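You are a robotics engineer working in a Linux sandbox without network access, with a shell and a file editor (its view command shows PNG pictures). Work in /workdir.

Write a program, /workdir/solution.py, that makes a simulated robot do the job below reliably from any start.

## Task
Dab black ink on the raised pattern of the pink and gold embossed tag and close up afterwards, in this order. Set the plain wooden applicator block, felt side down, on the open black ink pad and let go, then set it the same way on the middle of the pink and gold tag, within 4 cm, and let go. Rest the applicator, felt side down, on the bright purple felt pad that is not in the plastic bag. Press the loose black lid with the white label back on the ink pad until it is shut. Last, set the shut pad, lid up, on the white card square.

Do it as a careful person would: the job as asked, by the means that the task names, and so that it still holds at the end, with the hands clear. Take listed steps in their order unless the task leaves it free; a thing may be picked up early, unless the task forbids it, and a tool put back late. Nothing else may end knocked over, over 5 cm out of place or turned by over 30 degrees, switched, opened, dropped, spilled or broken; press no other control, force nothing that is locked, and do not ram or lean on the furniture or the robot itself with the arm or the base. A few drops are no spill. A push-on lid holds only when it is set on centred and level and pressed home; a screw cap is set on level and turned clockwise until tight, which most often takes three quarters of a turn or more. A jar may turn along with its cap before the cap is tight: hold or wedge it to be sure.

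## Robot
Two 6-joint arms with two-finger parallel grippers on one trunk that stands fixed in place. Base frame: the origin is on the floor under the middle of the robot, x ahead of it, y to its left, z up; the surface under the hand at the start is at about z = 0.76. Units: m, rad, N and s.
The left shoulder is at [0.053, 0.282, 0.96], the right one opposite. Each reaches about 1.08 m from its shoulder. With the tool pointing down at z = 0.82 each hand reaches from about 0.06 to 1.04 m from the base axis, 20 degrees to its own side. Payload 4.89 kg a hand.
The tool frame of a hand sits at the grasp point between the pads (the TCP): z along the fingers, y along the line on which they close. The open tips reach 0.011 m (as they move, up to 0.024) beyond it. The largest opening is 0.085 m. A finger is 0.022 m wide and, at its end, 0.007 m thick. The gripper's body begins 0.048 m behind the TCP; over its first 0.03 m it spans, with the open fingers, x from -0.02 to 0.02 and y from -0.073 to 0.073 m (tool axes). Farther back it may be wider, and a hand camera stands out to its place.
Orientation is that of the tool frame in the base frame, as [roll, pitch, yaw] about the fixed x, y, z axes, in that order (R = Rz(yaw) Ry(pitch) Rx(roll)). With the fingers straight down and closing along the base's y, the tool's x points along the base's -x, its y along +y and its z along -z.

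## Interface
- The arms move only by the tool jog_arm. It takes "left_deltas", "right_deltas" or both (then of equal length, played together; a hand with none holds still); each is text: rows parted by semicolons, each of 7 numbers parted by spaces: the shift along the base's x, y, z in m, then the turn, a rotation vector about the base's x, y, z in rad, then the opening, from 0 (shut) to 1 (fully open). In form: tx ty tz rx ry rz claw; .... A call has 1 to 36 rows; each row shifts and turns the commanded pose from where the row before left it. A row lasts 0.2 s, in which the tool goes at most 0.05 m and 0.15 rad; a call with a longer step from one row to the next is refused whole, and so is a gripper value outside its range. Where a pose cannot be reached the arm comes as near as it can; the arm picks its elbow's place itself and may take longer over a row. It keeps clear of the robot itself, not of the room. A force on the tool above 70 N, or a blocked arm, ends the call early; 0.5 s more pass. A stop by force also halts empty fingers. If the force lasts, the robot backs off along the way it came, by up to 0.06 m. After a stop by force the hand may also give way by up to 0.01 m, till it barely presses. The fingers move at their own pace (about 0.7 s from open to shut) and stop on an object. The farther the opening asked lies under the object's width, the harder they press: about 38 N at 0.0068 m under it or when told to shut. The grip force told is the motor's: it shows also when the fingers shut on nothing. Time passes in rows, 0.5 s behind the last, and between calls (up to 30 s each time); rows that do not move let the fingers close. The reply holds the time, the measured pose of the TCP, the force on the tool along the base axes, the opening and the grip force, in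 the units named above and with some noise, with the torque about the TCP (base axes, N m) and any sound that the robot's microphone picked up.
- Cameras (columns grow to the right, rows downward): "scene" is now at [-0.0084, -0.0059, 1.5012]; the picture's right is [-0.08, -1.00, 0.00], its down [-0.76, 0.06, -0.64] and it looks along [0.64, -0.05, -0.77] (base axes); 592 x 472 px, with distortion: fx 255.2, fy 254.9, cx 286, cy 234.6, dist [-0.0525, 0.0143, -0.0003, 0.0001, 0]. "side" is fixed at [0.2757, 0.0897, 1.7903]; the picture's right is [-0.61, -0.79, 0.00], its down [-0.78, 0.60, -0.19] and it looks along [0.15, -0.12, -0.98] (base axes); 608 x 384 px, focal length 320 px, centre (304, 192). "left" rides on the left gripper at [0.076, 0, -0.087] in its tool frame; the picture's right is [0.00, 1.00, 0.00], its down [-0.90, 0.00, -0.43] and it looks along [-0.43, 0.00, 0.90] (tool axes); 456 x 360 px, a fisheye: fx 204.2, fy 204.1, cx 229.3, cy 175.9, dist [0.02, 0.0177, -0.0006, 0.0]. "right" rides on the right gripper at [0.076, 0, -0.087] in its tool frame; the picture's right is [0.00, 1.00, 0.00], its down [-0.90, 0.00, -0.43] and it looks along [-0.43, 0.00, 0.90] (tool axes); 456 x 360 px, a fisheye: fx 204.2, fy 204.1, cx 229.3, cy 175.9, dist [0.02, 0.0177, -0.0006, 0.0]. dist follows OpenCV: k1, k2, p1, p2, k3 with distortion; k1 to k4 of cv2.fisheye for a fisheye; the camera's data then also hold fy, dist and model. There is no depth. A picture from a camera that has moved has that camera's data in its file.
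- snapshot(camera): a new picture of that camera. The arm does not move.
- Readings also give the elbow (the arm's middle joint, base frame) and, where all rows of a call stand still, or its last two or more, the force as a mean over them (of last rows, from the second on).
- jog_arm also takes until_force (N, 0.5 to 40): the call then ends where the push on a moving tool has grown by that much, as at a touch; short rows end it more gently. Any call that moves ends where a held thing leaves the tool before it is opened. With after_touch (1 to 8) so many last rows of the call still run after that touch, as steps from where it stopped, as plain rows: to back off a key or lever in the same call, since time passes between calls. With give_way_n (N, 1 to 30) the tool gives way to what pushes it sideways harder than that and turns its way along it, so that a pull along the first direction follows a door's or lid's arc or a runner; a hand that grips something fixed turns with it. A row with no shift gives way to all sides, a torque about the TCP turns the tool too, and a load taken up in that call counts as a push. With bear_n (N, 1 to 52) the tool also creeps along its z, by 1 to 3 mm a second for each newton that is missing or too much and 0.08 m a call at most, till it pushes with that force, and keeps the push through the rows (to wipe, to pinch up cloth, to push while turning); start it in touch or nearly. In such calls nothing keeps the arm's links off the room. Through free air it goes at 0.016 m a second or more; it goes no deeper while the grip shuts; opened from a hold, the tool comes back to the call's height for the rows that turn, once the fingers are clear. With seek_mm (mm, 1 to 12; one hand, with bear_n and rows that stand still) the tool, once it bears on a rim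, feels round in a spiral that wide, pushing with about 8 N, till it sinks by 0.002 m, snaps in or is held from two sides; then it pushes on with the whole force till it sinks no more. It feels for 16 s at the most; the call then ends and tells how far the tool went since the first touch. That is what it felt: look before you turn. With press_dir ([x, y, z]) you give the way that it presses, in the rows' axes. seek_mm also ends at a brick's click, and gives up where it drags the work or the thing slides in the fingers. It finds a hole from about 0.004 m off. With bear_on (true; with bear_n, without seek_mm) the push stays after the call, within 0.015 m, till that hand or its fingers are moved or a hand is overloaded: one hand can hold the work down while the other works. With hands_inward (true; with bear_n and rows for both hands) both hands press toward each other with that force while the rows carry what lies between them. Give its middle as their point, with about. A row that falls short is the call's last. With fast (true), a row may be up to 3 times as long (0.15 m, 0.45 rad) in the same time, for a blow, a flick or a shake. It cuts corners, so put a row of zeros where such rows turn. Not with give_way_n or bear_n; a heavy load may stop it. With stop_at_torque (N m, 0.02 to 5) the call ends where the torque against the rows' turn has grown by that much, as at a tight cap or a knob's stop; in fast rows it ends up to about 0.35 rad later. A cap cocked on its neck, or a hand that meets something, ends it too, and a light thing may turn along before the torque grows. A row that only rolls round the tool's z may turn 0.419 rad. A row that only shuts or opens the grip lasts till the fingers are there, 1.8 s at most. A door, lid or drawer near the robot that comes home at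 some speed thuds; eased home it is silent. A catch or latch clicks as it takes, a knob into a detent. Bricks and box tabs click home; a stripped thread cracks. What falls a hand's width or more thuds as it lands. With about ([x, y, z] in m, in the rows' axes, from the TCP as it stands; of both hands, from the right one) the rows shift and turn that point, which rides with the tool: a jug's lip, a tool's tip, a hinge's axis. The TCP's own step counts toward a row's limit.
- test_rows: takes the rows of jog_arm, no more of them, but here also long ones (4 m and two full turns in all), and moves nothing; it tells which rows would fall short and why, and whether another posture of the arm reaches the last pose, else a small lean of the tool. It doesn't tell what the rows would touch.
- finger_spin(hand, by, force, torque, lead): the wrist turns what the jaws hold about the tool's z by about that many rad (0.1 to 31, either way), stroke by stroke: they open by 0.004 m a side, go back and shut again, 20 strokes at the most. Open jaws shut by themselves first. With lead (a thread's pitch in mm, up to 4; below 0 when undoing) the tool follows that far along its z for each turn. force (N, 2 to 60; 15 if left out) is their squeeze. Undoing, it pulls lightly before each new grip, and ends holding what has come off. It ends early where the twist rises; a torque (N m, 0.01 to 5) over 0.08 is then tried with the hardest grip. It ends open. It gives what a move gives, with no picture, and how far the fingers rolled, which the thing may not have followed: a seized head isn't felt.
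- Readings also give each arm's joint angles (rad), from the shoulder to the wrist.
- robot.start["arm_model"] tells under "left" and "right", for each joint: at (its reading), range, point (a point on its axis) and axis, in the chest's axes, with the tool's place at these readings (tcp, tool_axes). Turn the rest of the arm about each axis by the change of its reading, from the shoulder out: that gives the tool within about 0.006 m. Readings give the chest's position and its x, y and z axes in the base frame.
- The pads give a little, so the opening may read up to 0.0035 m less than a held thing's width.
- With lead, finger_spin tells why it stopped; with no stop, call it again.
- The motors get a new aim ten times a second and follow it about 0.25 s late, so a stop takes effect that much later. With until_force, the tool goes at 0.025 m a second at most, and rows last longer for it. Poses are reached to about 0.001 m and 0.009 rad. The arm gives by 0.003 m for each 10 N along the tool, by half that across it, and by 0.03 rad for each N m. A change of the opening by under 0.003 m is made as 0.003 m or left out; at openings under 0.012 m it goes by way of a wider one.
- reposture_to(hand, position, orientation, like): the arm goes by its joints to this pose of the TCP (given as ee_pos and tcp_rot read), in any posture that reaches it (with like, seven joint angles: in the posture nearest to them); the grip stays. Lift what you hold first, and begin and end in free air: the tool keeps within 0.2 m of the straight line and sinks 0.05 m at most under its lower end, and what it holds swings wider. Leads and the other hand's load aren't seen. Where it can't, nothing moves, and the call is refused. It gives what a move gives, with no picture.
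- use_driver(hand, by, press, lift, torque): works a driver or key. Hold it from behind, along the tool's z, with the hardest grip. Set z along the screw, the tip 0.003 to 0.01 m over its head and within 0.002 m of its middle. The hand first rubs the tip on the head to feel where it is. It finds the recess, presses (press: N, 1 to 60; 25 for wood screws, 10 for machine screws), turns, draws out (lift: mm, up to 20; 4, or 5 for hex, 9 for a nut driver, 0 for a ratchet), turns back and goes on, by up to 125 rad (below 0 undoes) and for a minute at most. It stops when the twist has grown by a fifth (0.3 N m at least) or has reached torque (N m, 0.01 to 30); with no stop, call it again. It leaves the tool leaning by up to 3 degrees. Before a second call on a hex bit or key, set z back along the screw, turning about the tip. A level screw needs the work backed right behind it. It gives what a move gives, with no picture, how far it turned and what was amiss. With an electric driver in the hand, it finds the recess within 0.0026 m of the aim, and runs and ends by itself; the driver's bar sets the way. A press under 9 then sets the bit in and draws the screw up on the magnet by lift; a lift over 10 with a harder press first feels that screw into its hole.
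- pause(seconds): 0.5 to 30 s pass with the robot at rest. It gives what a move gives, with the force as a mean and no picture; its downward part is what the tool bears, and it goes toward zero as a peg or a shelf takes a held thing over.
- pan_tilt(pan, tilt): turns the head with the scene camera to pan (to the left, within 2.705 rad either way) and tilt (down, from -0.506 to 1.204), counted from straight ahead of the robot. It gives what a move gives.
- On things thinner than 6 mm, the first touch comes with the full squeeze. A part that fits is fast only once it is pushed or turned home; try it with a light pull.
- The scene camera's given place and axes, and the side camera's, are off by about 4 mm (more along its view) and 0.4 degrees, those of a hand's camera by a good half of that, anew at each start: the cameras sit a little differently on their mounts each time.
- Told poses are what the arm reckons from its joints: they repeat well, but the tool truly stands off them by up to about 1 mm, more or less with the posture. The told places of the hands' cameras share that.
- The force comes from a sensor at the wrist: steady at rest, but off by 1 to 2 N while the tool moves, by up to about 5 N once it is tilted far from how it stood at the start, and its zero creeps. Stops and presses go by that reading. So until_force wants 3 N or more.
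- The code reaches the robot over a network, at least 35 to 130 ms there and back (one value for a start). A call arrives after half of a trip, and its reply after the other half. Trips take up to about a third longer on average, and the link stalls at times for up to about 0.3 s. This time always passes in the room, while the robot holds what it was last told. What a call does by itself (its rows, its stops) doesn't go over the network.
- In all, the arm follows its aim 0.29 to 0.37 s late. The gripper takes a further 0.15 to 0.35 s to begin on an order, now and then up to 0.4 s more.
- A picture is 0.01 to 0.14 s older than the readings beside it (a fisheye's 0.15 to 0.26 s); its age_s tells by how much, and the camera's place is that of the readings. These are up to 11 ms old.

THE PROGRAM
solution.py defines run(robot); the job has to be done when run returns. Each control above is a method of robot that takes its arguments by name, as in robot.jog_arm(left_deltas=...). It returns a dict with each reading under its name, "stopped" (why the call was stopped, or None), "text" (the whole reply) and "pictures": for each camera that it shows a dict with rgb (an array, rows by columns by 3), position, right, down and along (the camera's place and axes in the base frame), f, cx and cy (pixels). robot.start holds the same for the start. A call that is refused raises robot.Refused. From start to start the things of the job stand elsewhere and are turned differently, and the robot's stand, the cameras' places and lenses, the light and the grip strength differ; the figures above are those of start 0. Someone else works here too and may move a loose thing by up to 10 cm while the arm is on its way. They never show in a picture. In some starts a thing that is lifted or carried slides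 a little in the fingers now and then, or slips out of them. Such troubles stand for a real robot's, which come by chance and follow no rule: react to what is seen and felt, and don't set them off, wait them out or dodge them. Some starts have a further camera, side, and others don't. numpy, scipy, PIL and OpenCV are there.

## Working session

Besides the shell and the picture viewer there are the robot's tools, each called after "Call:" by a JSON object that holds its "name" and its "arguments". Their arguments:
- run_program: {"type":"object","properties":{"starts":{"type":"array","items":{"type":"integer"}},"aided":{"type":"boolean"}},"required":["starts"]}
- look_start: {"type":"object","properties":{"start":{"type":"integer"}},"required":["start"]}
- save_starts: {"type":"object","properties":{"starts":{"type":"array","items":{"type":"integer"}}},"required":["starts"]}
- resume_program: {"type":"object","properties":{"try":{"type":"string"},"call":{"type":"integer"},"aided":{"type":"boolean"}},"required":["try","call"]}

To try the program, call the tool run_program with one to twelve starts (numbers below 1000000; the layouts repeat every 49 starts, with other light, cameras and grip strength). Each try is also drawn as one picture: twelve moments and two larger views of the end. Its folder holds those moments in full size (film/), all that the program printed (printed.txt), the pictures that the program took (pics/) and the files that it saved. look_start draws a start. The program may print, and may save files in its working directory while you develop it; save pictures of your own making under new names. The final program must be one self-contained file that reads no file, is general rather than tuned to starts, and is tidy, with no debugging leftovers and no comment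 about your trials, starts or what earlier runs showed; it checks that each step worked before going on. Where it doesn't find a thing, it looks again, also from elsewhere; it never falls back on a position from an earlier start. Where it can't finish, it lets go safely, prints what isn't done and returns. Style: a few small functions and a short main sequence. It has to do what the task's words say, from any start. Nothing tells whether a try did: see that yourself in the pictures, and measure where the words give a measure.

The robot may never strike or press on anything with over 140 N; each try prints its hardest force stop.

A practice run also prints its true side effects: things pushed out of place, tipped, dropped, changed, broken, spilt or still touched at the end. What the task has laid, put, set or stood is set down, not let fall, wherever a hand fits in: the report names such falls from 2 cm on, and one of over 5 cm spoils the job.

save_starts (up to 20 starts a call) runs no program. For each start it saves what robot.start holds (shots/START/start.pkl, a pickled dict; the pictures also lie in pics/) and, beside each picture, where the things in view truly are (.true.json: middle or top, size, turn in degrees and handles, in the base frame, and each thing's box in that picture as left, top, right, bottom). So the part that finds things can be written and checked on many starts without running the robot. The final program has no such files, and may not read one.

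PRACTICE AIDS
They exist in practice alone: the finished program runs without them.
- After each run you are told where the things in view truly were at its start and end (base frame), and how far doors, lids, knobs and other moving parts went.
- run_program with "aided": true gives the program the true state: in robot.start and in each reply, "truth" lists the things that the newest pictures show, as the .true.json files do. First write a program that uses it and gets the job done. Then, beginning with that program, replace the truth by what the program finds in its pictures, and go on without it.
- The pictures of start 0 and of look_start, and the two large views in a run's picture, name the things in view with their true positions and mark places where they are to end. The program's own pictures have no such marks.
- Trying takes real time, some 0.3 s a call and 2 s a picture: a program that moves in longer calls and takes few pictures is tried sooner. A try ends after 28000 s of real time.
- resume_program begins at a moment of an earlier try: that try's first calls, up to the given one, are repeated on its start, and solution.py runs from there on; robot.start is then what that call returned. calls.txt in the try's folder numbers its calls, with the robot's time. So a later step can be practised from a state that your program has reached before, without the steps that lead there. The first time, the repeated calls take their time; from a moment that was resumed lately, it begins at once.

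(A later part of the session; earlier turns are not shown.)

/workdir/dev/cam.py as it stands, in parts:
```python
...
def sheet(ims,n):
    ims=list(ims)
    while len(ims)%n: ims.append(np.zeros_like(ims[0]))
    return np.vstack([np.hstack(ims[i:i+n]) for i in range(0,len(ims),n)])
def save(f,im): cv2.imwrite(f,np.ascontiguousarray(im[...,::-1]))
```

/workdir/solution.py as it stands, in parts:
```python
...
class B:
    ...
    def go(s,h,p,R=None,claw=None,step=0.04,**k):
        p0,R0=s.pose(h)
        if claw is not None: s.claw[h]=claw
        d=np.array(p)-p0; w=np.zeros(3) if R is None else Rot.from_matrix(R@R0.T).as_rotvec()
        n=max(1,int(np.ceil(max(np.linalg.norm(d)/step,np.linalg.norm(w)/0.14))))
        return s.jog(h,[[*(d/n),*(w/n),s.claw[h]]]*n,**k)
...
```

View /workdir/dev/a.png

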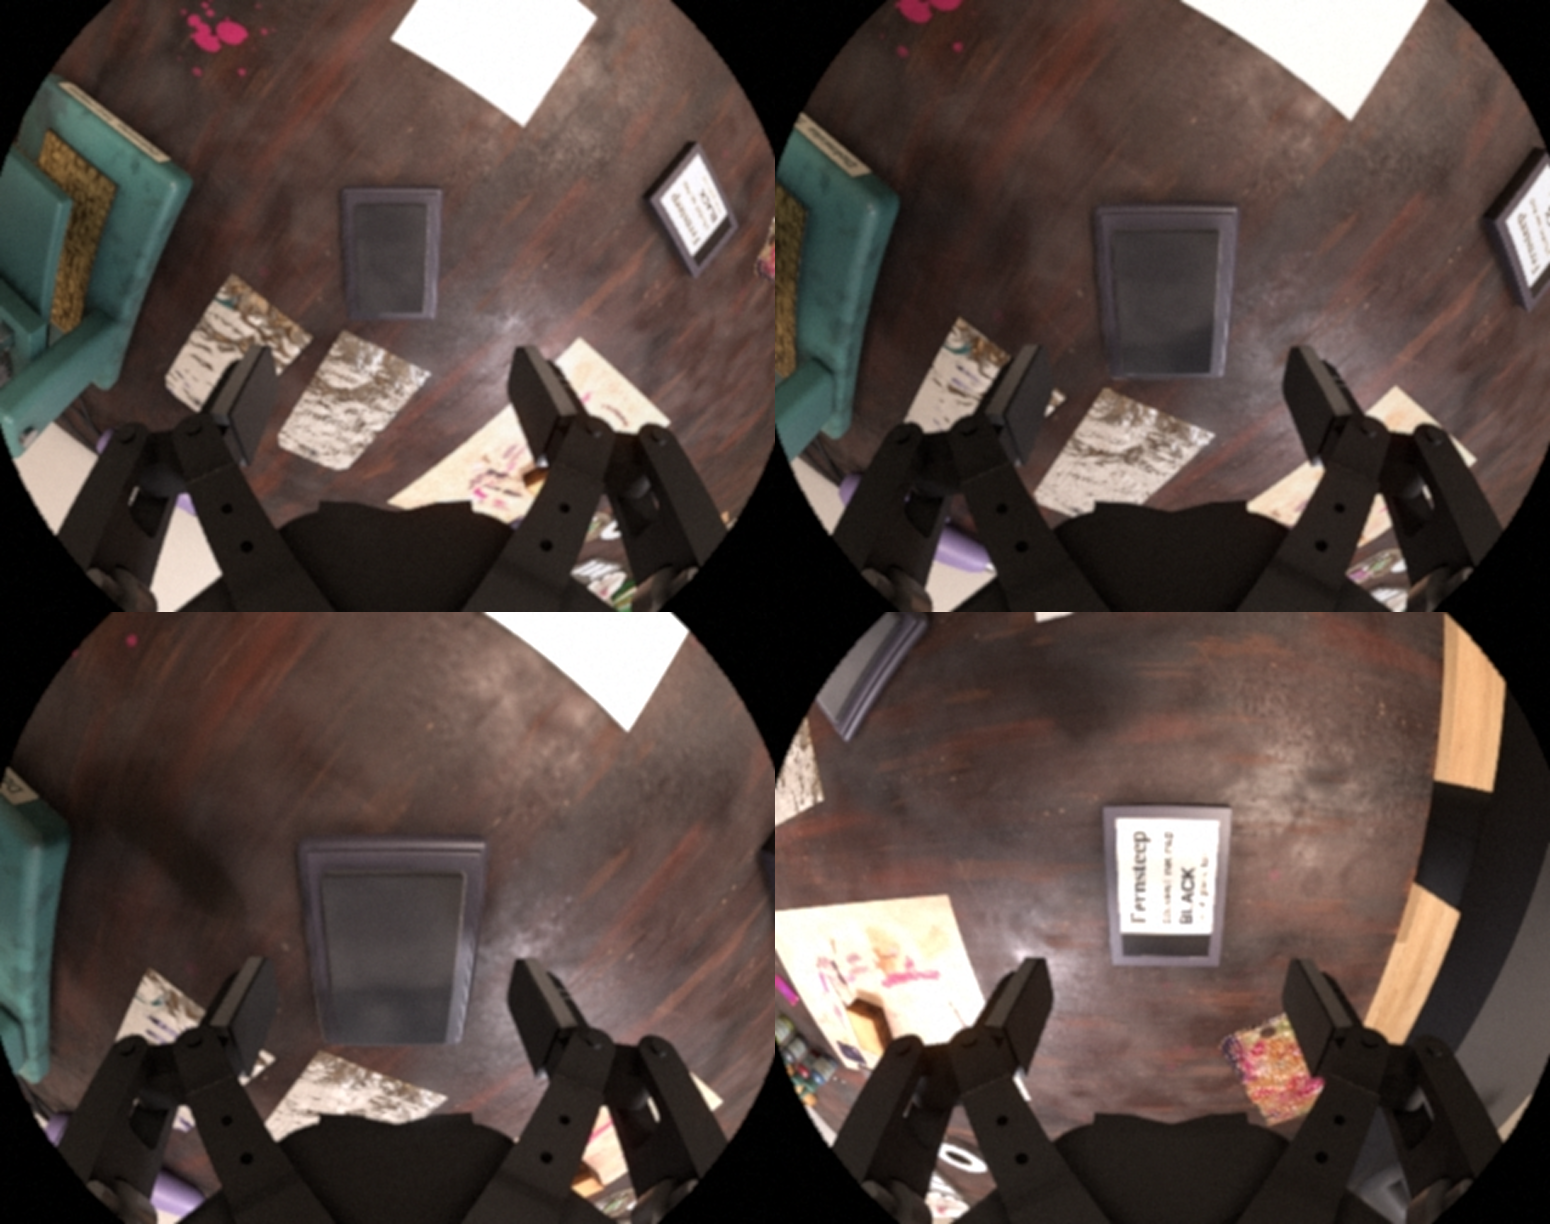

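View /workdir/dev/b.png

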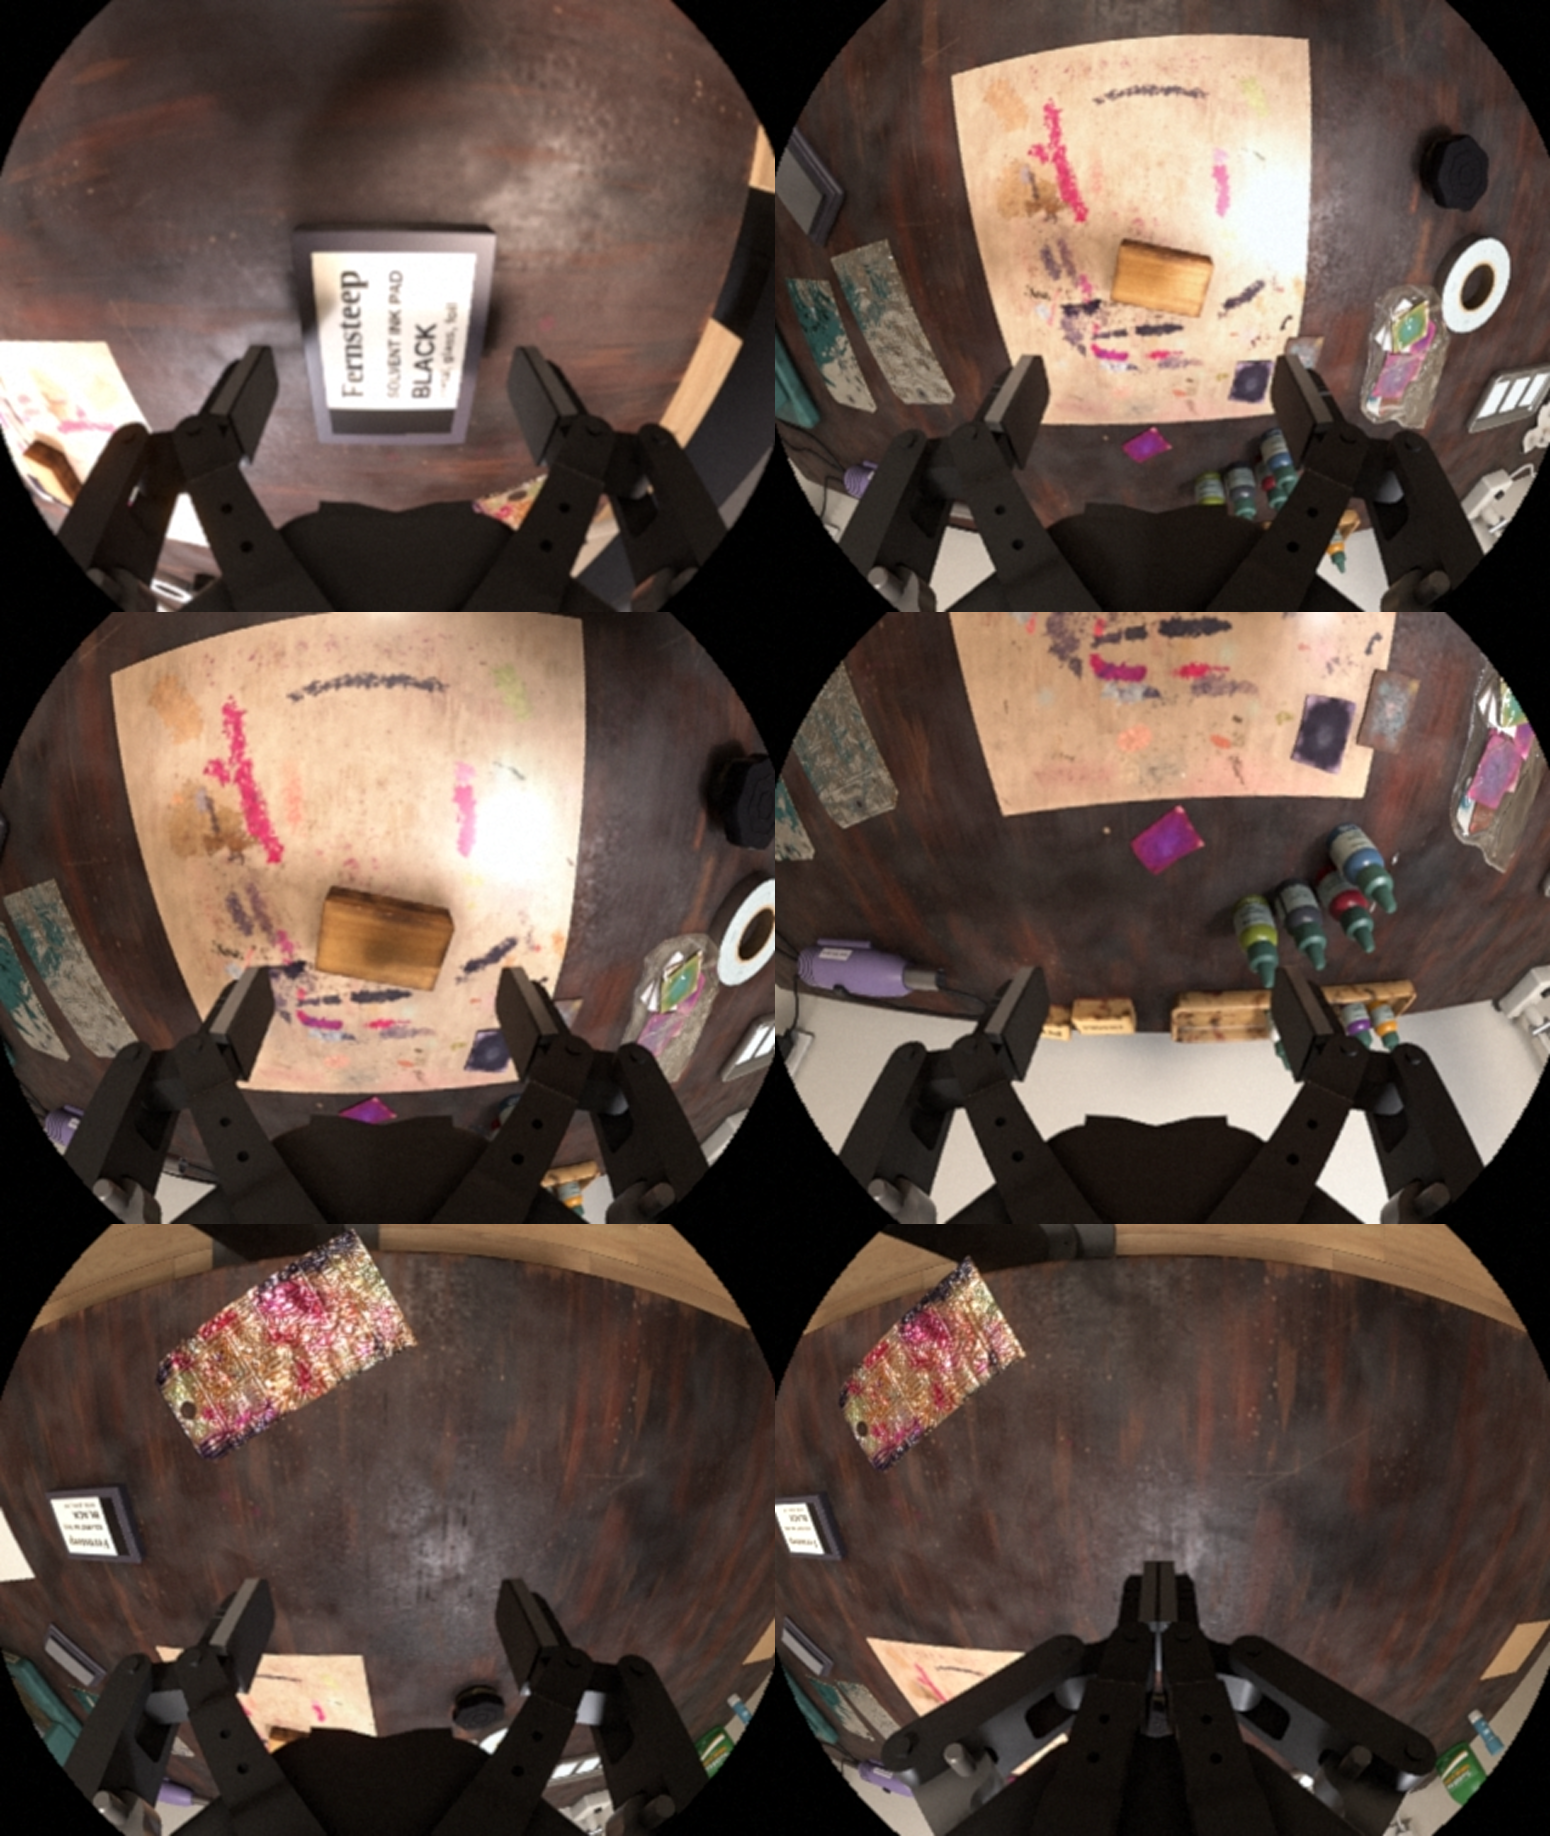

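```bash
cd /workdir; cat > dev/base.py <<'E'
import numpy as np, cv2, pickle
from scipy.spatial.transform import Rotation as Rot
def tool(yaw,tilt=0):
    return Rot.from_euler('z',yaw).as_matrix()@Rot.from_euler('y',-tilt).as_matrix()@np.diag([-1.,1,-1])
def tip(w): return 0.011+0.056*(np.sqrt(1-((w/2-0.005)/0.057)**2)-0.753)
class B:
    def __init__(s,robot):
        s.r=robot; s.last=robot.start; s.claw={'left':1.,'right':1.}; s.T={}; s.note(robot.start); s.pics=[]
        s.cmd={h:s.pose(h) for h in s.claw}
    def note(s,o):
        for t in o.get('truth',[]) or []:
            s.T[t['name']]=t
        if 'left_ee_pos' in o: s.last=o
        return o
    def pose(s,h): return np.array(s.last[h+'_ee_pos']),Rot.from_euler('xyz',s.last[h+'_tcp_rot']).as_matrix()
    def jog(s,h,rows,**k):
        txt=';'.join(' '.join('%.6f'%v for v in r) for r in rows)
        o=s.note(s.r.jog_arm(**{h+'_deltas':txt},**k))
        extra=[l for l in o['text'].split('\n') if not l.startswith(('left_','right_','t:','chest','head','left joints','right joints'))]
        print(h[0],len(rows),k,'->',o['t'],o[h+'_ee_pos'],o[h+'_tcp_rot'],o[h+'_wrist_force'],o[h+'_moment'],o[h+'_gripper_width'],o[h+'_gripper_force'],extra)
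        return o
    def go(s,h,p,R=None,claw=None,step=0.04,**k):
        p0,R0=s.cmd[h]
        if claw is not None: s.claw[h]=claw
        if R is None: R=R0
        d=np.array(p)-p0; w=Rot.from_matrix(R@R0.T).as_rotvec()
        n=max(1,int(np.ceil(max(np.linalg.norm(d)/step,np.linalg.norm(w)/0.14))))
        o=s.jog(h,[[*(d/n),*(w/n),s.claw[h]]]*n,**k)
        s.cmd[h]=(np.array(p,float),R)
        if o['stopped']:
            f=np.clip((s.pose(h)[0]-p0)@d/(d@d),0,1); s.cmd[h]=(p0+f*d,Rot.from_rotvec(f*w).as_matrix()@R0)
        return o
    def rel(s,h,d,**k): return s.go(h,s.cmd[h][0]+d,**k)
    def bear(s,h,n,rows=10,**k):
        o=s.jog(h,[[0]*6+[s.claw[h]]]*rows,bear_n=n,**k); s.cmd[h]=(s.pose(h)[0],s.cmd[h][1]); return o
    def grip(s,h,c):
        s.claw[h]=c; return s.jog(h,[[0]*6+[c]])
    def snap(s,c,tag=''):
        o=s.note(s.r.snapshot(camera=c)); s.pics.append((tag,c,o['pictures'][c],{k:v for k,v in s.last.items() if k not in('pictures','truth')},dict(s.T))); return o
    def show(s,*names):
        for n in names: print('   TRUE',n,{k:v for k,v in s.T[n].items() if k in('centre','yaw','tilt','foot_top_z')})
    def dump(s): pickle.dump(s.pics,open('pics.pkl','wb'))
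E
cat dev/base.py > solution.py; cat >> solution.py <<'E'
def run(robot):
    b=B(robot); h='right'
    pad=b.T['black ink pad']; lid=b.T['ink pad lid']
    py=np.radians((pad['yaw']+90)%180-90)
    # tip lengths
    b.go(h,[0.5,-0.1,0.82],tool(0))
    for w in (0.085,0.066,0.056,0.036,0):
        b.grip(h,w/0.085); b.go(h,[0.5,-0.1,0.76],step=0.003,until_force=4); print('tip model',tip(w)); b.go(h,[0.5,-0.1,0.80])
    b.grip(h,1)
    c=np.array(pad['centre'])
    b.go(h,[0.5,-0.1,0.86])
    b.go(h,[c[0],c[1],0.86],tool(py)); b.snap(h,'pad')
    # low side view of the pad
    u=np.array([np.cos(py),np.sin(py),0])
    b.go(h,c-0.07*u+[0,0,0.03],tool(py)); b.snap(h,'padside')
    b.go(h,[c[0],c[1],0.86],tool(py))
    c=np.array(lid['centre'])
    b.go(h,[c[0],c[1],0.86],tool(np.pi/2)); b.snap(h,'lid')
    b.go(h,[c[0],c[1],0.763+tip(0.066)]); b.grip(h,0); b.snap(h,'held')
    b.rel(h,[0,0,0.035],step=0.015); b.snap(h,'held'); b.show('ink pad lid')
    c=np.array(pad['centre'])
    b.go(h,[c[0],c[1],b.cmd[h][0][2]],tool(py),step=0.03); b.snap(h,'over'); b.show('ink pad lid','black ink pad')
    b.rel(h,[0,0,-0.04],step=0.002,until_force=3); b.snap(h,'touch'); b.show('ink pad lid','black ink pad')
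    for n in (5,10,15,20,25,30):
        b.bear(h,n,8)
    b.snap(h,'pressed'); b.show('ink pad lid','black ink pad')
    b.grip(h,1); b.rel(h,[0,0,0.06]); b.snap(h,'after');b.show('ink pad lid','black ink pad')
    b.grip(h,0); b.rel(h,[0,0,-0.07],step=0.003,until_force=4); b.bear(h,35,15); b.rel(h,[0,0,0.06]); b.grip(h,1);b.snap(h,'after');b.show('ink pad lid','black ink pad')
    b.go(h,c-0.07*u+[0,0,0.05],tool(py)); b.snap(h,'padside')
    b.go(h,[c[0],c[1],0.86],tool(py))
    b.go(h,[c[0],c[1],0.762+tip(0.066)]); b.grip(h,0); b.rel(h,[0,0,0.02],step=0.01); b.snap(h,'heldpad');b.show('ink pad lid','black ink pad'); print(robot.pause(seconds=1)['right_wrist_force'])
    c=np.array(b.T['white mount board square']['centre'])
    b.go(h,[c[0],c[1],b.cmd[h][0][2]],step=0.03); b.snap(h,'overcard')
    b.rel(h,[0,0,-0.03],step=0.002,until_force=3); b.grip(h,1); b.rel(h,[0,0,0.08]); b.snap(h,'end');b.show('ink pad lid','black ink pad')
    b.dump()
E
```

```text
(no output)
```

Call:
{"name": "run_program", "arguments": {"starts": [2], "aided": true}}

```text
start 2: the program ran to its end; ended at 96 s after 64 calls; force stops 1, the hardest at 70 N; side effects: none; picture: runs/005_start2/film.png
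truly, at the start (base frame, m): wooden ink applicator middle [0.702, 0.139, 0.773], turned 78.0 degrees; black ink pad middle [0.613, -0.16, 0.768], turned -141.0 degrees; inked embossed tag middle [0.31, 0.179, 0.761], turned -153.0 degrees; purple felt pad middle [0.866, 0.124, 0.761], its own corners [[0.841, 0.131, 0.761], [0.866, 0.103, 0.761], [0.886, 0.113, 0.761], [0.868, 0.147, 0.761]], 100% lying open; white mount board square middle [0.447, -0.208, 0.761], turned -172.0 degrees; press lever middle [0.818, -0.385, 0.997], turned to -0.0 degrees (shut 0.0, open 80.0); upper die middle [0.762, -0.385, 0.848], slid to -0.0 (shut 0.0, open 0.038); fluted lid middle [0.621, 0.339, 0.78], turned -120.0 degrees; embossing powder jar middle [0.621, 0.339, 0.771], turned -120.0 degrees; embossing press middle [0.77, -0.385, 0.837], turned -90.0 degrees; stained craft sheet middle [0.698, 0.125, 0.761], its own corners [[0.552, 0.226, 0.76], [0.566, 0.006, 0.76], [0.844, 0.024, 0.76], [0.83, 0.244, 0.76]], 100% lying open; ink pad lid middle [0.42, 0.0, 0.766], turned -90.0 degrees; smooth foil tag middle [0.78, -0.211, 0.761], turned -94.0 degrees; green felt pad middle [0.744, 0.335, 0.77], its own corners [[0.723, 0.345, 0.766], [0.739, 0.313, 0.771], [0.764, 0.323, 0.774], [0.751, 0.357, 0.77]], 100% lying open; speckled grey felt pad middle [0.776, 0.245, 0.762], its own corners [[0.753, 0.261, 0.761], [0.754, 0.232, 0.762], [0.798, 0.23, 0.762], [0.798, 0.258, 0.761]], 100% lying open; clean felt pad middle [0.745, 0.327, 0.763], its own corners [[0.735, 0.348, 0.762], [0.721, 0.326, 0.764], [0.755, 0.307, 0.765], [0.77, 0.328, 0.762]], 100% lying open
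truly, at the end (base frame, m): wooden ink applicator middle [0.702, 0.139, 0.773], turned 78.0 degrees; black ink pad middle [0.45, -0.206, 0.77], turned -141.0 degrees; inked embossed tag middle [0.31, 0.179, 0.761], turned -153.0 degrees; purple felt pad middle [0.866, 0.124, 0.761], its own corners [[0.841, 0.131, 0.761], [0.866, 0.103, 0.761], [0.886, 0.113, 0.761], [0.868, 0.147, 0.761]], 100% lying open; white mount board square middle [0.447, -0.208, 0.761], turned -172.0 degrees; ink pad lid middle [0.45, -0.206, 0.777], turned -141.0 degrees; fluted lid middle [0.621, 0.339, 0.78], turned -120.0 degrees; embossing powder jar middle [0.621, 0.339, 0.771], turned -120.0 degrees; stained craft sheet middle [0.698, 0.125, 0.761], its own corners [[0.552, 0.226, 0.76], [0.566, 0.006, 0.76], [0.844, 0.024, 0.76], [0.83, 0.244, 0.76]], 100% lying open; green felt pad middle [0.744, 0.335, 0.77], its own corners [[0.723, 0.345, 0.766], [0.739, 0.313, 0.771], [0.764, 0.323, 0.774], [0.751, 0.357, 0.77]], 100% lying open; speckled grey felt pad middle [0.776, 0.245, 0.762], its own corners [[0.753, 0.261, 0.761], [0.754, 0.232, 0.762], [0.798, 0.23, 0.762], [0.798, 0.258, 0.761]], 100% lying open; embossed silver tag middle [0.755, -0.099, 0.761], turned -82.0 degrees; foil tape roll middle [0.706, 0.397, 0.768], turned -90.0 degrees; black felt pad middle [0.794, 0.208, 0.762], its own corners [[0.775, 0.223, 0.762], [0.774, 0.195, 0.762], [0.811, 0.192, 0.762], [0.817, 0.222, 0.762]], 100% lying open; smooth foil tag middle [0.78, -0.211, 0.761], turned -94.0 degrees; magenta felt pad middle [0.757, 0.359, 0.765], its own corners [[0.748, 0.372, 0.762], [0.735, 0.352, 0.762], [0.767, 0.344, 0.767], [0.779, 0.367, 0.768]], 100% lying open
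truly, parts that move: press lever turns from 0 (shut) to 80 (open) degrees: -0 at the start, -0 to -0 on the way, -0 at the end; upper die slides from 0 (shut) to 38 (open) mm: -0 at the start, -0 to -0 on the way, -0 at the end
3, -0.5] [-0.05, -0.01, -0.01] 0.0 26.9 []
r 1 {} -> 79.1 [0.6126, -0.1594, 0.8485] [-3.142, -0.002, -2.457] [0.1, 0.7, -0.2] [-0.09, 0.03, -0.01] 0.0853 0.0 []
   TRUE ink pad lid {'centre': [0.617, -0.159, 0.775], 'yaw': -141.0, 'tilt': 0, 'foot_top_z': [0.768, 0.781]}
   TRUE black ink pad {'centre': [0.617, -0.159, 0.768], 'yaw': -141.0, 'tilt': 0, 'foot_top_z': [0.76, 0.776]}
r 3 {} -> 80.5 [0.5569, -0.205, 0.8031] [-3.142, 0.0, -2.457] [0.1, 0.2, 0.7] [-0.03, 0.02, 0.0] 0.0853 0.1 []
r 3 {} -> 82.1 [0.6114, -0.1604, 0.8453] [-3.142, -0.003, -2.457] [-0.3, -0.6, -0.1] [0.1, -0.05, 0.01] 0.0853 0.0 []
r 3 {} -> 83.6 [0.6121, -0.1607, 0.7707] [3.139, -0.007, -2.457] [-0.8, 0.3, 1.9] [-0.03, -0.03, -0.02] 0.0853 0.4 ['stops so far: 1, the hardest at 70 N', 'stopped in row 3 (right hand): the force on the tool passed its limit at 70 N (the readings are from after the stop); the commanded pose is now the measured one']
r 1 {} -> 85.8 [0.612, -0.16, 0.7773] [3.142, 0.0, -2.457] [-3.7, 2.0, 16.1] [-0.22, -0.08, -0.07] 0.0661 33.1 ['stops so far: 1, the hardest at 70 N']
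r 3 {} -> 87.1 [0.6118, -0.1605, 0.7905] [3.134, -0.005, -2.457] [0.3, 0.6, -0.7] [-0.09, 0.07, 0.01] 0.0661 32.9 ['stops so far: 1, the hardest at 70 N']
   TRUE ink pad lid {'centre': [0.616, -0.158, 0.788], 'yaw': -141.0, 'tilt': 1, 'foot_top_z': [0.781, 0.794]}
   TRUE black ink pad {'centre': [0.615, -0.158, 0.781], 'yaw': -141.0, 'tilt': 1, 'foot_top_z': [0.772, 0.79]}
[-0.1, 0.5, -0.7]
r 6 {} -> 90.8 [0.4456, -0.2087, 0.7905] [-3.141, -0.007, -2.457] [1.3, 0.4, -0.8] [-0.04, 0.18, -0.01] 0.0661 32.3 ['stops so far: 1, the hardest at 70 N']
r 16 {'until_force': 3} -> 93.2 [0.4463, -0.2084, 0.7797] [3.142, -0.005, -2.458] [0.5, 0.2, 0.1] [-0.01, 0.03, 0.01] 0.0661 32.3 ['stops so far: 1, the hardest at 70 N', "stopped in row 8 (right hand): the force on the tool changed by as much as was asked; the commanded pose now lies on the row's line, as far along as the tool got"]
r 1 {} -> 94.5 [0.4463, -0.2083, 0.7797] [3.142, -0.007, -2.458] [0.7, -0.1, 0.2] [0.02, 0.11, 0.02] 0.0853 0.1 ['stops so far: 1, the hardest at 70 N']
r 2 {} -> 95.7 [0.4457, -0.2085, 0.86] [3.142, -0.005, -2.457] [0.5, 0.6, -1.1] [-0.09, 0.07, -0.02] 0.0853 0.1 ['stops so far: 1, the hardest at 70 N']
   TRUE ink pad lid {'centre': [0.45, -0.206, 0.777], 'yaw': -141.0, 'tilt': 0, 'foot_top_z': [0.77, 0.783]}
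   TRUE black ink pad {'centre': [0.45, -0.206, 0.77], 'yaw': -141.0, 'tilt': 0, 'foot_top_z': [0.762, 0.778]}
```

```bash
cd /workdir; cat runs/005_start2/printed.txt | sed "s/the commanded pose now lies on the row's line, as far along as the tool got//; s/the force on the tool changed by as much as was asked/F/"; cd dev; python3 -c "
from cam import *; import pickle
P=pickle.load(open('../runs/005_start2/pics.pkl','rb'))
ims=[]
for p in P:
    im=cv2.resize(p[2]['rgb'][90:300,130:330],None,fx=2,fy=2,interpolation=cv2.INTER_CUBIC); cv2.putText(im,p[0],(5,20),0,0.6,(0,255,0),2); ims.append(im)
save('a.png',sheet(ims,4))
"
```

```text
r 9 {} -> 2.5 [0.4998, -0.0994, 0.82] [-3.14, 0.001, -3.142] [0.0, 0.5, 0.4] [-0.04, 0.0, 0.01] 0.0853 0.1 []
r 1 {} -> 3.5 [0.5001, -0.0998, 0.8202] [3.141, 0.0, -3.142] [0.3, 0.4, 0.3] [-0.04, 0.05, 0.0] 0.0853 0.1 []
r 20 {'until_force': 4} -> 7.8 [0.5001, -0.0997, 0.7706] [3.141, 0.0, -3.142] [0.5, 1.0, 0.6] [-0.1, 0.05, 0.0] 0.0853 0.0 ["stopped in row 19 (right hand): F; "]
tip model 0.011006154167907069
r 1 {} -> 8.7 [0.5002, -0.0998, 0.8002] [3.141, 0.0, -3.142] [0.2, 0.1, -0.4] [-0.01, 0.05, -0.02] 0.0853 0.0 []
r 1 {} -> 10.3 [0.5003, -0.0997, 0.8001] [3.141, 0.0, -3.142] [0.5, -0.2, -0.6] [0.02, 0.09, -0.02] 0.0664 0.0 []
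r 14 {'until_force': 4} -> 13.0 [0.5002, -0.0997, 0.7771] [3.141, 0.0, -3.142] [0.5, 0.3, 0.6] [-0.04, 0.04, 0.01] 0.0664 0.3 ["stopped in row 10 (right hand): F; "]
tip model 0.017609735360642732
r 1 {} -> 14.1 [0.4997, -0.0997, 0.8001] [3.141, 0.0, -3.142] [0.2, 0.1, -0.4] [0.0, 0.04, -0.02] 0.0664 0.1 []
r 1 {} -> 15.4 [0.4997, -0.0997, 0.8001] [3.141, 0.0, -3.142] [0.2, 0.3, -0.1] [-0.03, 0.03, -0.01] 0.0563 0.0 []
r 14 {'until_force': 4} -> 17.9 [0.5, -0.0998, 0.7797] [3.141, 0.0, -3.142] [0.2, 0.5, 1.2] [-0.04, 0.02, 0.01] 0.0563 0.1 ["stopped in row 9 (right hand): F; "]
tip model 0.020070643465452394
r 1 {} -> 18.8 [0.5003, -0.0998, 0.8001] [3.141, 0.0, -3.142] [-0.3, 0.6, -0.1] [-0.1, -0.04, -0.02] 0.0563 0.0 []
r 1 {} -> 20.2 [0.5003, -0.0997, 0.8001] [3.141, 0.0, -3.142] [-0.1, 0.8, -0.2] [-0.1, -0.01, -0.02] 0.0365 0.0 []
r 14 {'until_force': 4} -> 22.4 [0.5004, -0.0995, 0.7829] [3.141, 0.0, -3.142] [0.0, 0.5, 1.3] [-0.05, -0.02, 0.01] 0.0365 0.2 ["stopped in row 8 (right hand): F; "]
tip model 0.0233561030055193
r 1 {} -> 23.4 [0.5001, -0.0997, 0.7995] [3.141, 0.0, -3.142] [-0.4, 0.5, -0.7] [-0.06, -0.06, -0.02] 0.0365 0.1 []
r 1 {} -> 24.9 [0.5001, -0.0997, 0.7995] [3.141, 0.0, -3.142] [-0.3, 0.6, -0.8] [-0.07, -0.04, -0.03] 0.0 24.2 []
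r 14 {'until_force': 4} -> 27.1 [0.5002, -0.0999, 0.784] [3.141, 0.0, -3.142] [0.7, 0.3, 1.4] [-0.03, 0.11, 0.0] 0.0 24.3 ["stopped in row 8 (right hand): F; "]
tip model 0.024616133033571214
r 1 {} -> 28.1 [0.4999, -0.0998, 0.7994] [3.141, 0.001, -3.142] [0.3, -0.1, -0.4] [0.02, 0.03, -0.03] 0.0 24.7 []
r 1 {} -> 30.0 [0.4999, -0.0998, 0.7993] [3.141, 0.0, -3.142] [0.6, 0.2, -0.6] [-0.02, 0.08, -0.02] 0.0847 0.1 []
r 2 {} -> 31.1 [0.5004, -0.1004, 0.8598] [3.141, 0.001, -3.142] [-0.1, 0.1, -0.2] [-0.01, -0.02, -0.02] 0.0847 0.0 []
r 5 {} -> 32.9 [0.6138, -0.16, 0.8596] [3.138, 0.0, -2.461] [0.0, 0.1, -0.3] [-0.01, 0.01, -0.02] 0.0847 0.0 []
r 3 {} -> 34.4 [0.559, -0.2038, 0.798] [3.14, 0.004, -2.463] [0.1, -0.1, 0.9] [0.03, 0.02, 0.0] 0.0847 0.1 []
r 3 {} -> 35.9 [0.6131, -0.1597, 0.8599] [3.14, -0.002, -2.462] [-0.2, 0.1, -0.4] [-0.03, -0.04, -0.01] 0.0847 0.0 []
r 7 {} -> 38.0 [0.4198, 0.0003, 0.8598] [-3.138, -0.005, -1.568] [0.3, 0.0, 0.8] [0.04, 0.04, 0.0] 0.0847 0.1 []
r 2 {} -> 39.3 [0.4202, 0.0003, 0.7806] [-3.14, -0.004, -1.568] [0.0, 0.2, 0.0] [-0.02, -0.01, 0.0] 0.0847 0.1 []
r 1 {} -> 41.5 [0.4203, 0.0004, 0.7806] [-3.138, 0.0, -1.567] [-0.2, 0.1, 0.4] [-0.01, -0.04, 0.0] 0.0661 32.8 []
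r 3 {} -> 43.0 [0.4203, 0.0004, 0.8159] [-3.138, 0.0, -1.567] [0.2, 0.2, -0.3] [-0.01, 0.02, -0.02] 0.0661 16.2 []
   TRUE ink pad lid {'centre': [0.421, 0.0, 0.801], 'yaw': -90.0, 'tilt': 0, 'foot_top_z': [0.795, 0.807]}
r 9 {} -> 45.8 [0.6125, -0.1601, 0.8148] [3.14, -0.002, -2.459] [-0.3, -0.2, 0.0] [0.04, -0.04, 0.0] 0.0661 32.1 []
   TRUE ink pad lid {'centre': [0.613, -0.16, 0.8], 'yaw': -141.0, 'tilt': 0, 'foot_top_z': [0.794, 0.807]}
   TRUE black ink pad {'centre': [0.613, -0.16, 0.768], 'yaw': -141.0, 'tilt': 0, 'foot_top_z': [0.76, 0.776]}
r 21 {'until_force': 3} -> 49.8 [0.6128, -0.1596, 0.7903] [-3.142, 0.0, -2.457] [0.0, 0.3, 1.7] [-0.04, -0.03, 0.0] 0.0661 33.1 ["stopped in row 16 (right hand): F; "]
   TRUE ink pad lid {'centre': [0.613, -0.16, 0.776], 'yaw': -141.0, 'tilt': 0, 'foot_top_z': [0.769, 0.782]}
   TRUE black ink pad {'centre': [0.613, -0.16, 0.768], 'yaw': -141.0, 'tilt': 0, 'foot_top_z': [0.76, 0.776]}
r 8 {'bear_n': 5} -> 52.2 [0.6131, -0.1596, 0.7901] [-3.14, 0.0, -2.457] [-0.4, 0.2, 4.8] [-0.08, -0.07, 0.0] 0.0661 32.5 []
r 8 {'bear_n': 10} -> 54.5 [0.6135, -0.1596, 0.7898] [-3.138, 0.0, -2.457] [-0.2, -0.3, 9.5] [-0.11, -0.04, 0.0] 0.0661 32.6 []
r 8 {'bear_n': 15} -> 56.9 [0.6136, -0.1593, 0.7888] [-3.138, 0.0, -2.457] [-1.2, -1.1, 15.2] [-0.13, 0.08, 0.0] 0.0661 32.3 ['heard: snap']
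r 8 {'bear_n': 20} -> 59.2 [0.6139, -0.1593, 0.7887] [-3.138, 0.002, -2.457] [-1.4, 1.3, 19.8] [-0.2, 0.09, 0.0] 0.0661 32.4 []
r 8 {'bear_n': 25} -> 61.6 [0.6145, -0.1592, 0.7885] [-3.138, 0.005, -2.457] [-2.9, 0.2, 24.1] [-0.06, 0.08, 0.0] 0.0661 32.9 []
r 8 {'bear_n': 30} -> 63.9 [0.615, -0.1589, 0.7865] [-3.136, 0.009, -2.457] [-1.6, -0.7, 29.1] [-0.02, 0.12, 0.02] 0.0661 33.4 []
   TRUE ink pad lid {'centre': [0.615, -0.159, 0.774], 'yaw': -141.0, 'tilt': 0, 'foot_top_z': [0.768, 0.781]}
   TRUE black ink pad {'centre': [0.615, -0.159, 0.768], 'yaw': -141.0, 'tilt': 0, 'foot_top_z': [0.76, 0.776]}
r 1 {} -> 65.9 [0.615, -0.1592, 0.7858] [-3.138, 0.009, -2.457] [0.2, 0.0, 0.3] [0.02, 0.02, 0.01] 0.0853 0.1 []
r 2 {} -> 67.0 [0.6123, -0.1599, 0.8336] [-3.138, -0.002, -2.457] [0.2, 0.8, 0.0] [-0.12, 0.05, 0.0] 0.0853 0.1 []
   TRUE ink pad lid {'centre': [0.615, -0.159, 0.775], 'yaw': -141.0, 'tilt': 0, 'foot_top_z': [0.768, 0.781]}
   TRUE black ink pad {'centre': [0.615, -0.159, 0.768], 'yaw': -141.0, 'tilt': 0, 'foot_top_z': [0.76, 0.776]}
r 1 {} -> 69.1 [0.6124, -0.1599, 0.8335] [-3.14, -0.004, -2.457] [0.1, 0.8, -0.2] [-0.12, 0.03, 0.0] 0.0 26.6 []
r 24 {'until_force': 4} -> 72.2 [0.6124, -0.1596, 0.8044] [-3.138, -0.004, -2.457] [0.4, 0.1, 1.5] [0.01, 0.01, 0.01] 0.0 22.7 ["stopped in row 12 (right hand): F; "]
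r 15 {'bear_n': 35} -> 76.0 [0.6142, -0.1591, 0.8037] [-3.135, 0.004, -2.457] [-4.7, -0.3, 33.7] [-0.13, 0.17, 0.01] 0.0 23.0 []
r 2 {} -> 77.1 [0.6129, -0.1599, 0.8481] [-3.142, -0.002, -2.457] [-0.1, 0.3, -0.5] [-0.05, -0.01, -0.01] 0.0 26.9 []
r 1 {} -> 79.1 [0.6126, -0.1594, 0.8485] [-3.142, -0.002, -2.457] [0.1, 0.7, -0.2] [-0.09, 0.03, -0.01] 0.0853 0.0 []
   TRUE ink pad lid {'centre': [0.617, -0.159, 0.775], 'yaw': -141.0, 'tilt': 0, 'foot_top_z': [0.768, 0.781]}
   TRUE black ink pad {'centre': [0.617, -0.159, 0.768], 'yaw': -141.0, 'tilt': 0, 'foot_top_z': [0.76, 0.776]}
r 3 {} -> 80.5 [0.5569, -0.205, 0.8031] [-3.142, 0.0, -2.457] [0.1, 0.2, 0.7] [-0.03, 0.02, 0.0] 0.0853 0.1 []
r 3 {} -> 82.1 [0.6114, -0.1604, 0.8453] [-3.142, -0.003, -2.457] [-0.3, -0.6, -0.1] [0.1, -0.05, 0.01] 0.0853 0.0 []
r 3 {} -> 83.6 [0.6121, -0.1607, 0.7707] [3.139, -0.007, -2.457] [-0.8, 0.3, 1.9] [-0.03, -0.03, -0.02] 0.0853 0.4 ['stops so far: 1, the hardest at 70 N', 'stopped in row 3 (right hand): the force on the tool passed its limit at 70 N (the readings are from after the stop); the commanded pose is now the measured one']
r 1 {} -> 85.8 [0.612, -0.16, 0.7773] [3.142, 0.0, -2.457] [-3.7, 2.0, 16.1] [-0.22, -0.08, -0.07] 0.0661 33.1 ['stops so far: 1, the hardest at 70 N']
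r 3 {} -> 87.1 [0.6118, -0.1605, 0.7905] [3.134, -0.005, -2.457] [0.3, 0.6, -0.7] [-0.09, 0.07, 0.01] 0.0661 32.9 ['stops so far: 1, the hardest at 70 N']
   TRUE ink pad lid {'centre': [0.616, -0.158, 0.788], 'yaw': -141.0, 'tilt': 1, 'foot_top_z': [0.781, 0.794]}
   TRUE black ink pad {'centre': [0.615, -0.158, 0.781], 'yaw': -141.0, 'tilt': 1, 'foot_top_z': [0.772, 0.79]}
[-0.1, 0.5, -0.7]
r 6 {} -> 90.8 [0.4456, -0.2087, 0.7905] [-3.141, -0.007, -2.457] [1.3, 0.4, -0.8] [-0.04, 0.18, -0.01] 0.0661 32.3 ['stops so far: 1, the hardest at 70 N']
r 16 {'until_force': 3} -> 93.2 [0.4463, -0.2084, 0.7797] [3.142, -0.005, -2.458] [0.5, 0.2, 0.1] [-0.01, 0.03, 0.01] 0.0661 32.3 ['stops so far: 1, the hardest at 70 N', "stopped in row 8 (right hand): F; "]
r 1 {} -> 94.5 [0.4463, -0.2083, 0.7797] [3.142, -0.007, -2.458] [0.7, -0.1, 0.2] [0.02, 0.11, 0.02] 0.0853 0.1 ['stops so far: 1, the hardest at 70 N']
r 2 {} -> 95.7 [0.4457, -0.2085, 0.86] [3.142, -0.005, -2.457] [0.5, 0.6, -1.1] [-0.09, 0.07, -0.02] 0.0853 0.1 ['stops so far: 1, the hardest at 70 N']
   TRUE ink pad lid {'centre': [0.45, -0.206, 0.777], 'yaw': -141.0, 'tilt': 0, 'foot_top_z': [0.77, 0.783]}
   TRUE black ink pad {'centre': [0.45, -0.206, 0.77], 'yaw': -141.0, 'tilt': 0, 'foot_top_z': [0.762, 0.778]}
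```

View /workdir/dev/a.png

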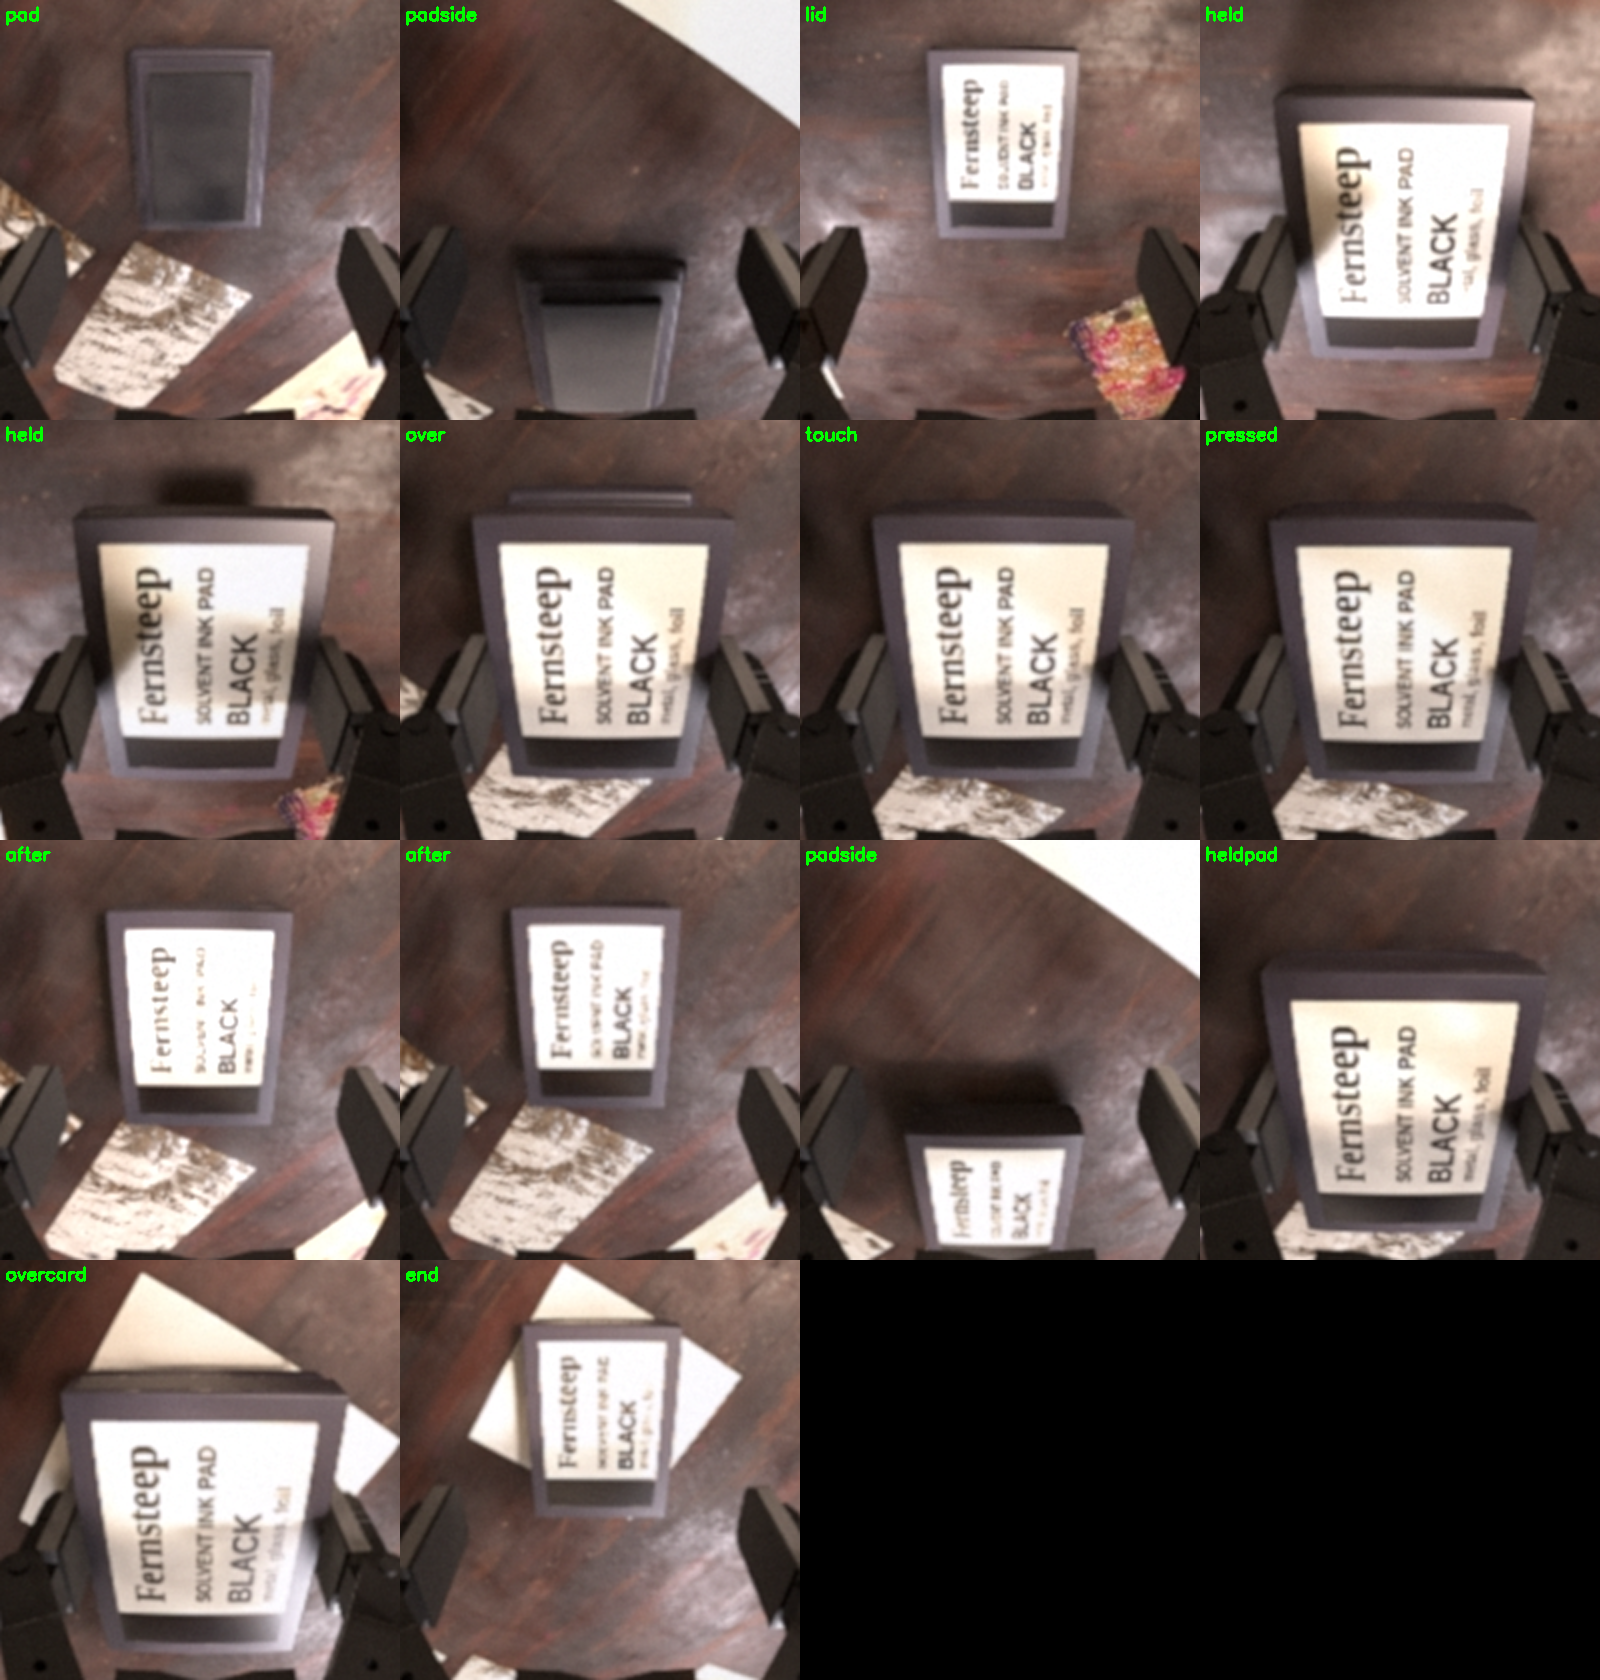

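```bash
cd /workdir; python3 - <<'E'
s=open('dev/base.py').read()
s=s.replace("""        p0,R0=s.cmd[h]
""","""        p0,R0=s.pose(h)
""").replace("if R is None: R=R0","if R is None: R=s.cmd[h][1]").replace("extra=[l for","extra=[l[:60] for")
s+='''    def fine(s,h,p,R):
        s.go(h,p,R)
        for i in range(3):
            p0,R0=s.pose(h)
            if np.linalg.norm(p0-p)<0.0004 and Rot.from_matrix(R@R0.T).magnitude()<0.004: break
            s.go(h,p,R)
    def down(s,h,d,step=0.002,**k):
        n=int(np.ceil(abs(d)/step)); return s.jog(h,[[0,0,-d/n,0,0,0,s.claw[h]]]*n,**k)
'''
open('dev/base.py','w').write(s)
E
cat dev/base.py > solution.py; cat >> solution.py <<'E'
def run(robot):
    b=B(robot); h='right'
    pad=b.T['black ink pad']; lid=b.T['ink pad lid']
    py=np.radians((pad['yaw']+90)%180-90)
    c=np.array(lid['centre'])
    b.go(h,[c[0],c[1],0.86],tool(np.pi/2))
    b.fine(h,[c[0],c[1],0.763+tip(0.066)],tool(np.pi/2)); b.grip(h,0)
    b.down(h,-0.025,step=0.015)
    for dx,dy,da in [(0,0,0),(1,0,0),(-1,0,0),(2,0,0),(-2,0,0),(3,0,0),(-3,0,0),(5,0,0),(8,0,0),(0,1,0),(0,-1,0),(0,2,0),(0,-2,0),(0,4,0),(0,0,1.5),(0,0,-1.5),(0,0,3),(0,0,-3)]:
        pad=b.T['black ink pad'];py=np.radians((pad['yaw']+90)%180-90)
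        u=np.array([np.cos(py),np.sin(py),0]); v=np.array([-u[1],u[0],0])
        c=np.array(pad['centre']); c[2]=0.803
        print('TRY',dx,dy,da)
        b.fine(h,c+u*dx/1000+v*dy/1000,tool(py+np.radians(da)))
        o=b.down(h,0.02,step=0.001,until_force=4); print('RESULT',dx,dy,da,o[h+'_ee_pos'][2])
        b.down(h,-0.012,step=0.006); b.snap(h); b.show('ink pad lid','black ink pad')
    b.dump()
E
```

```text
(no output)
```

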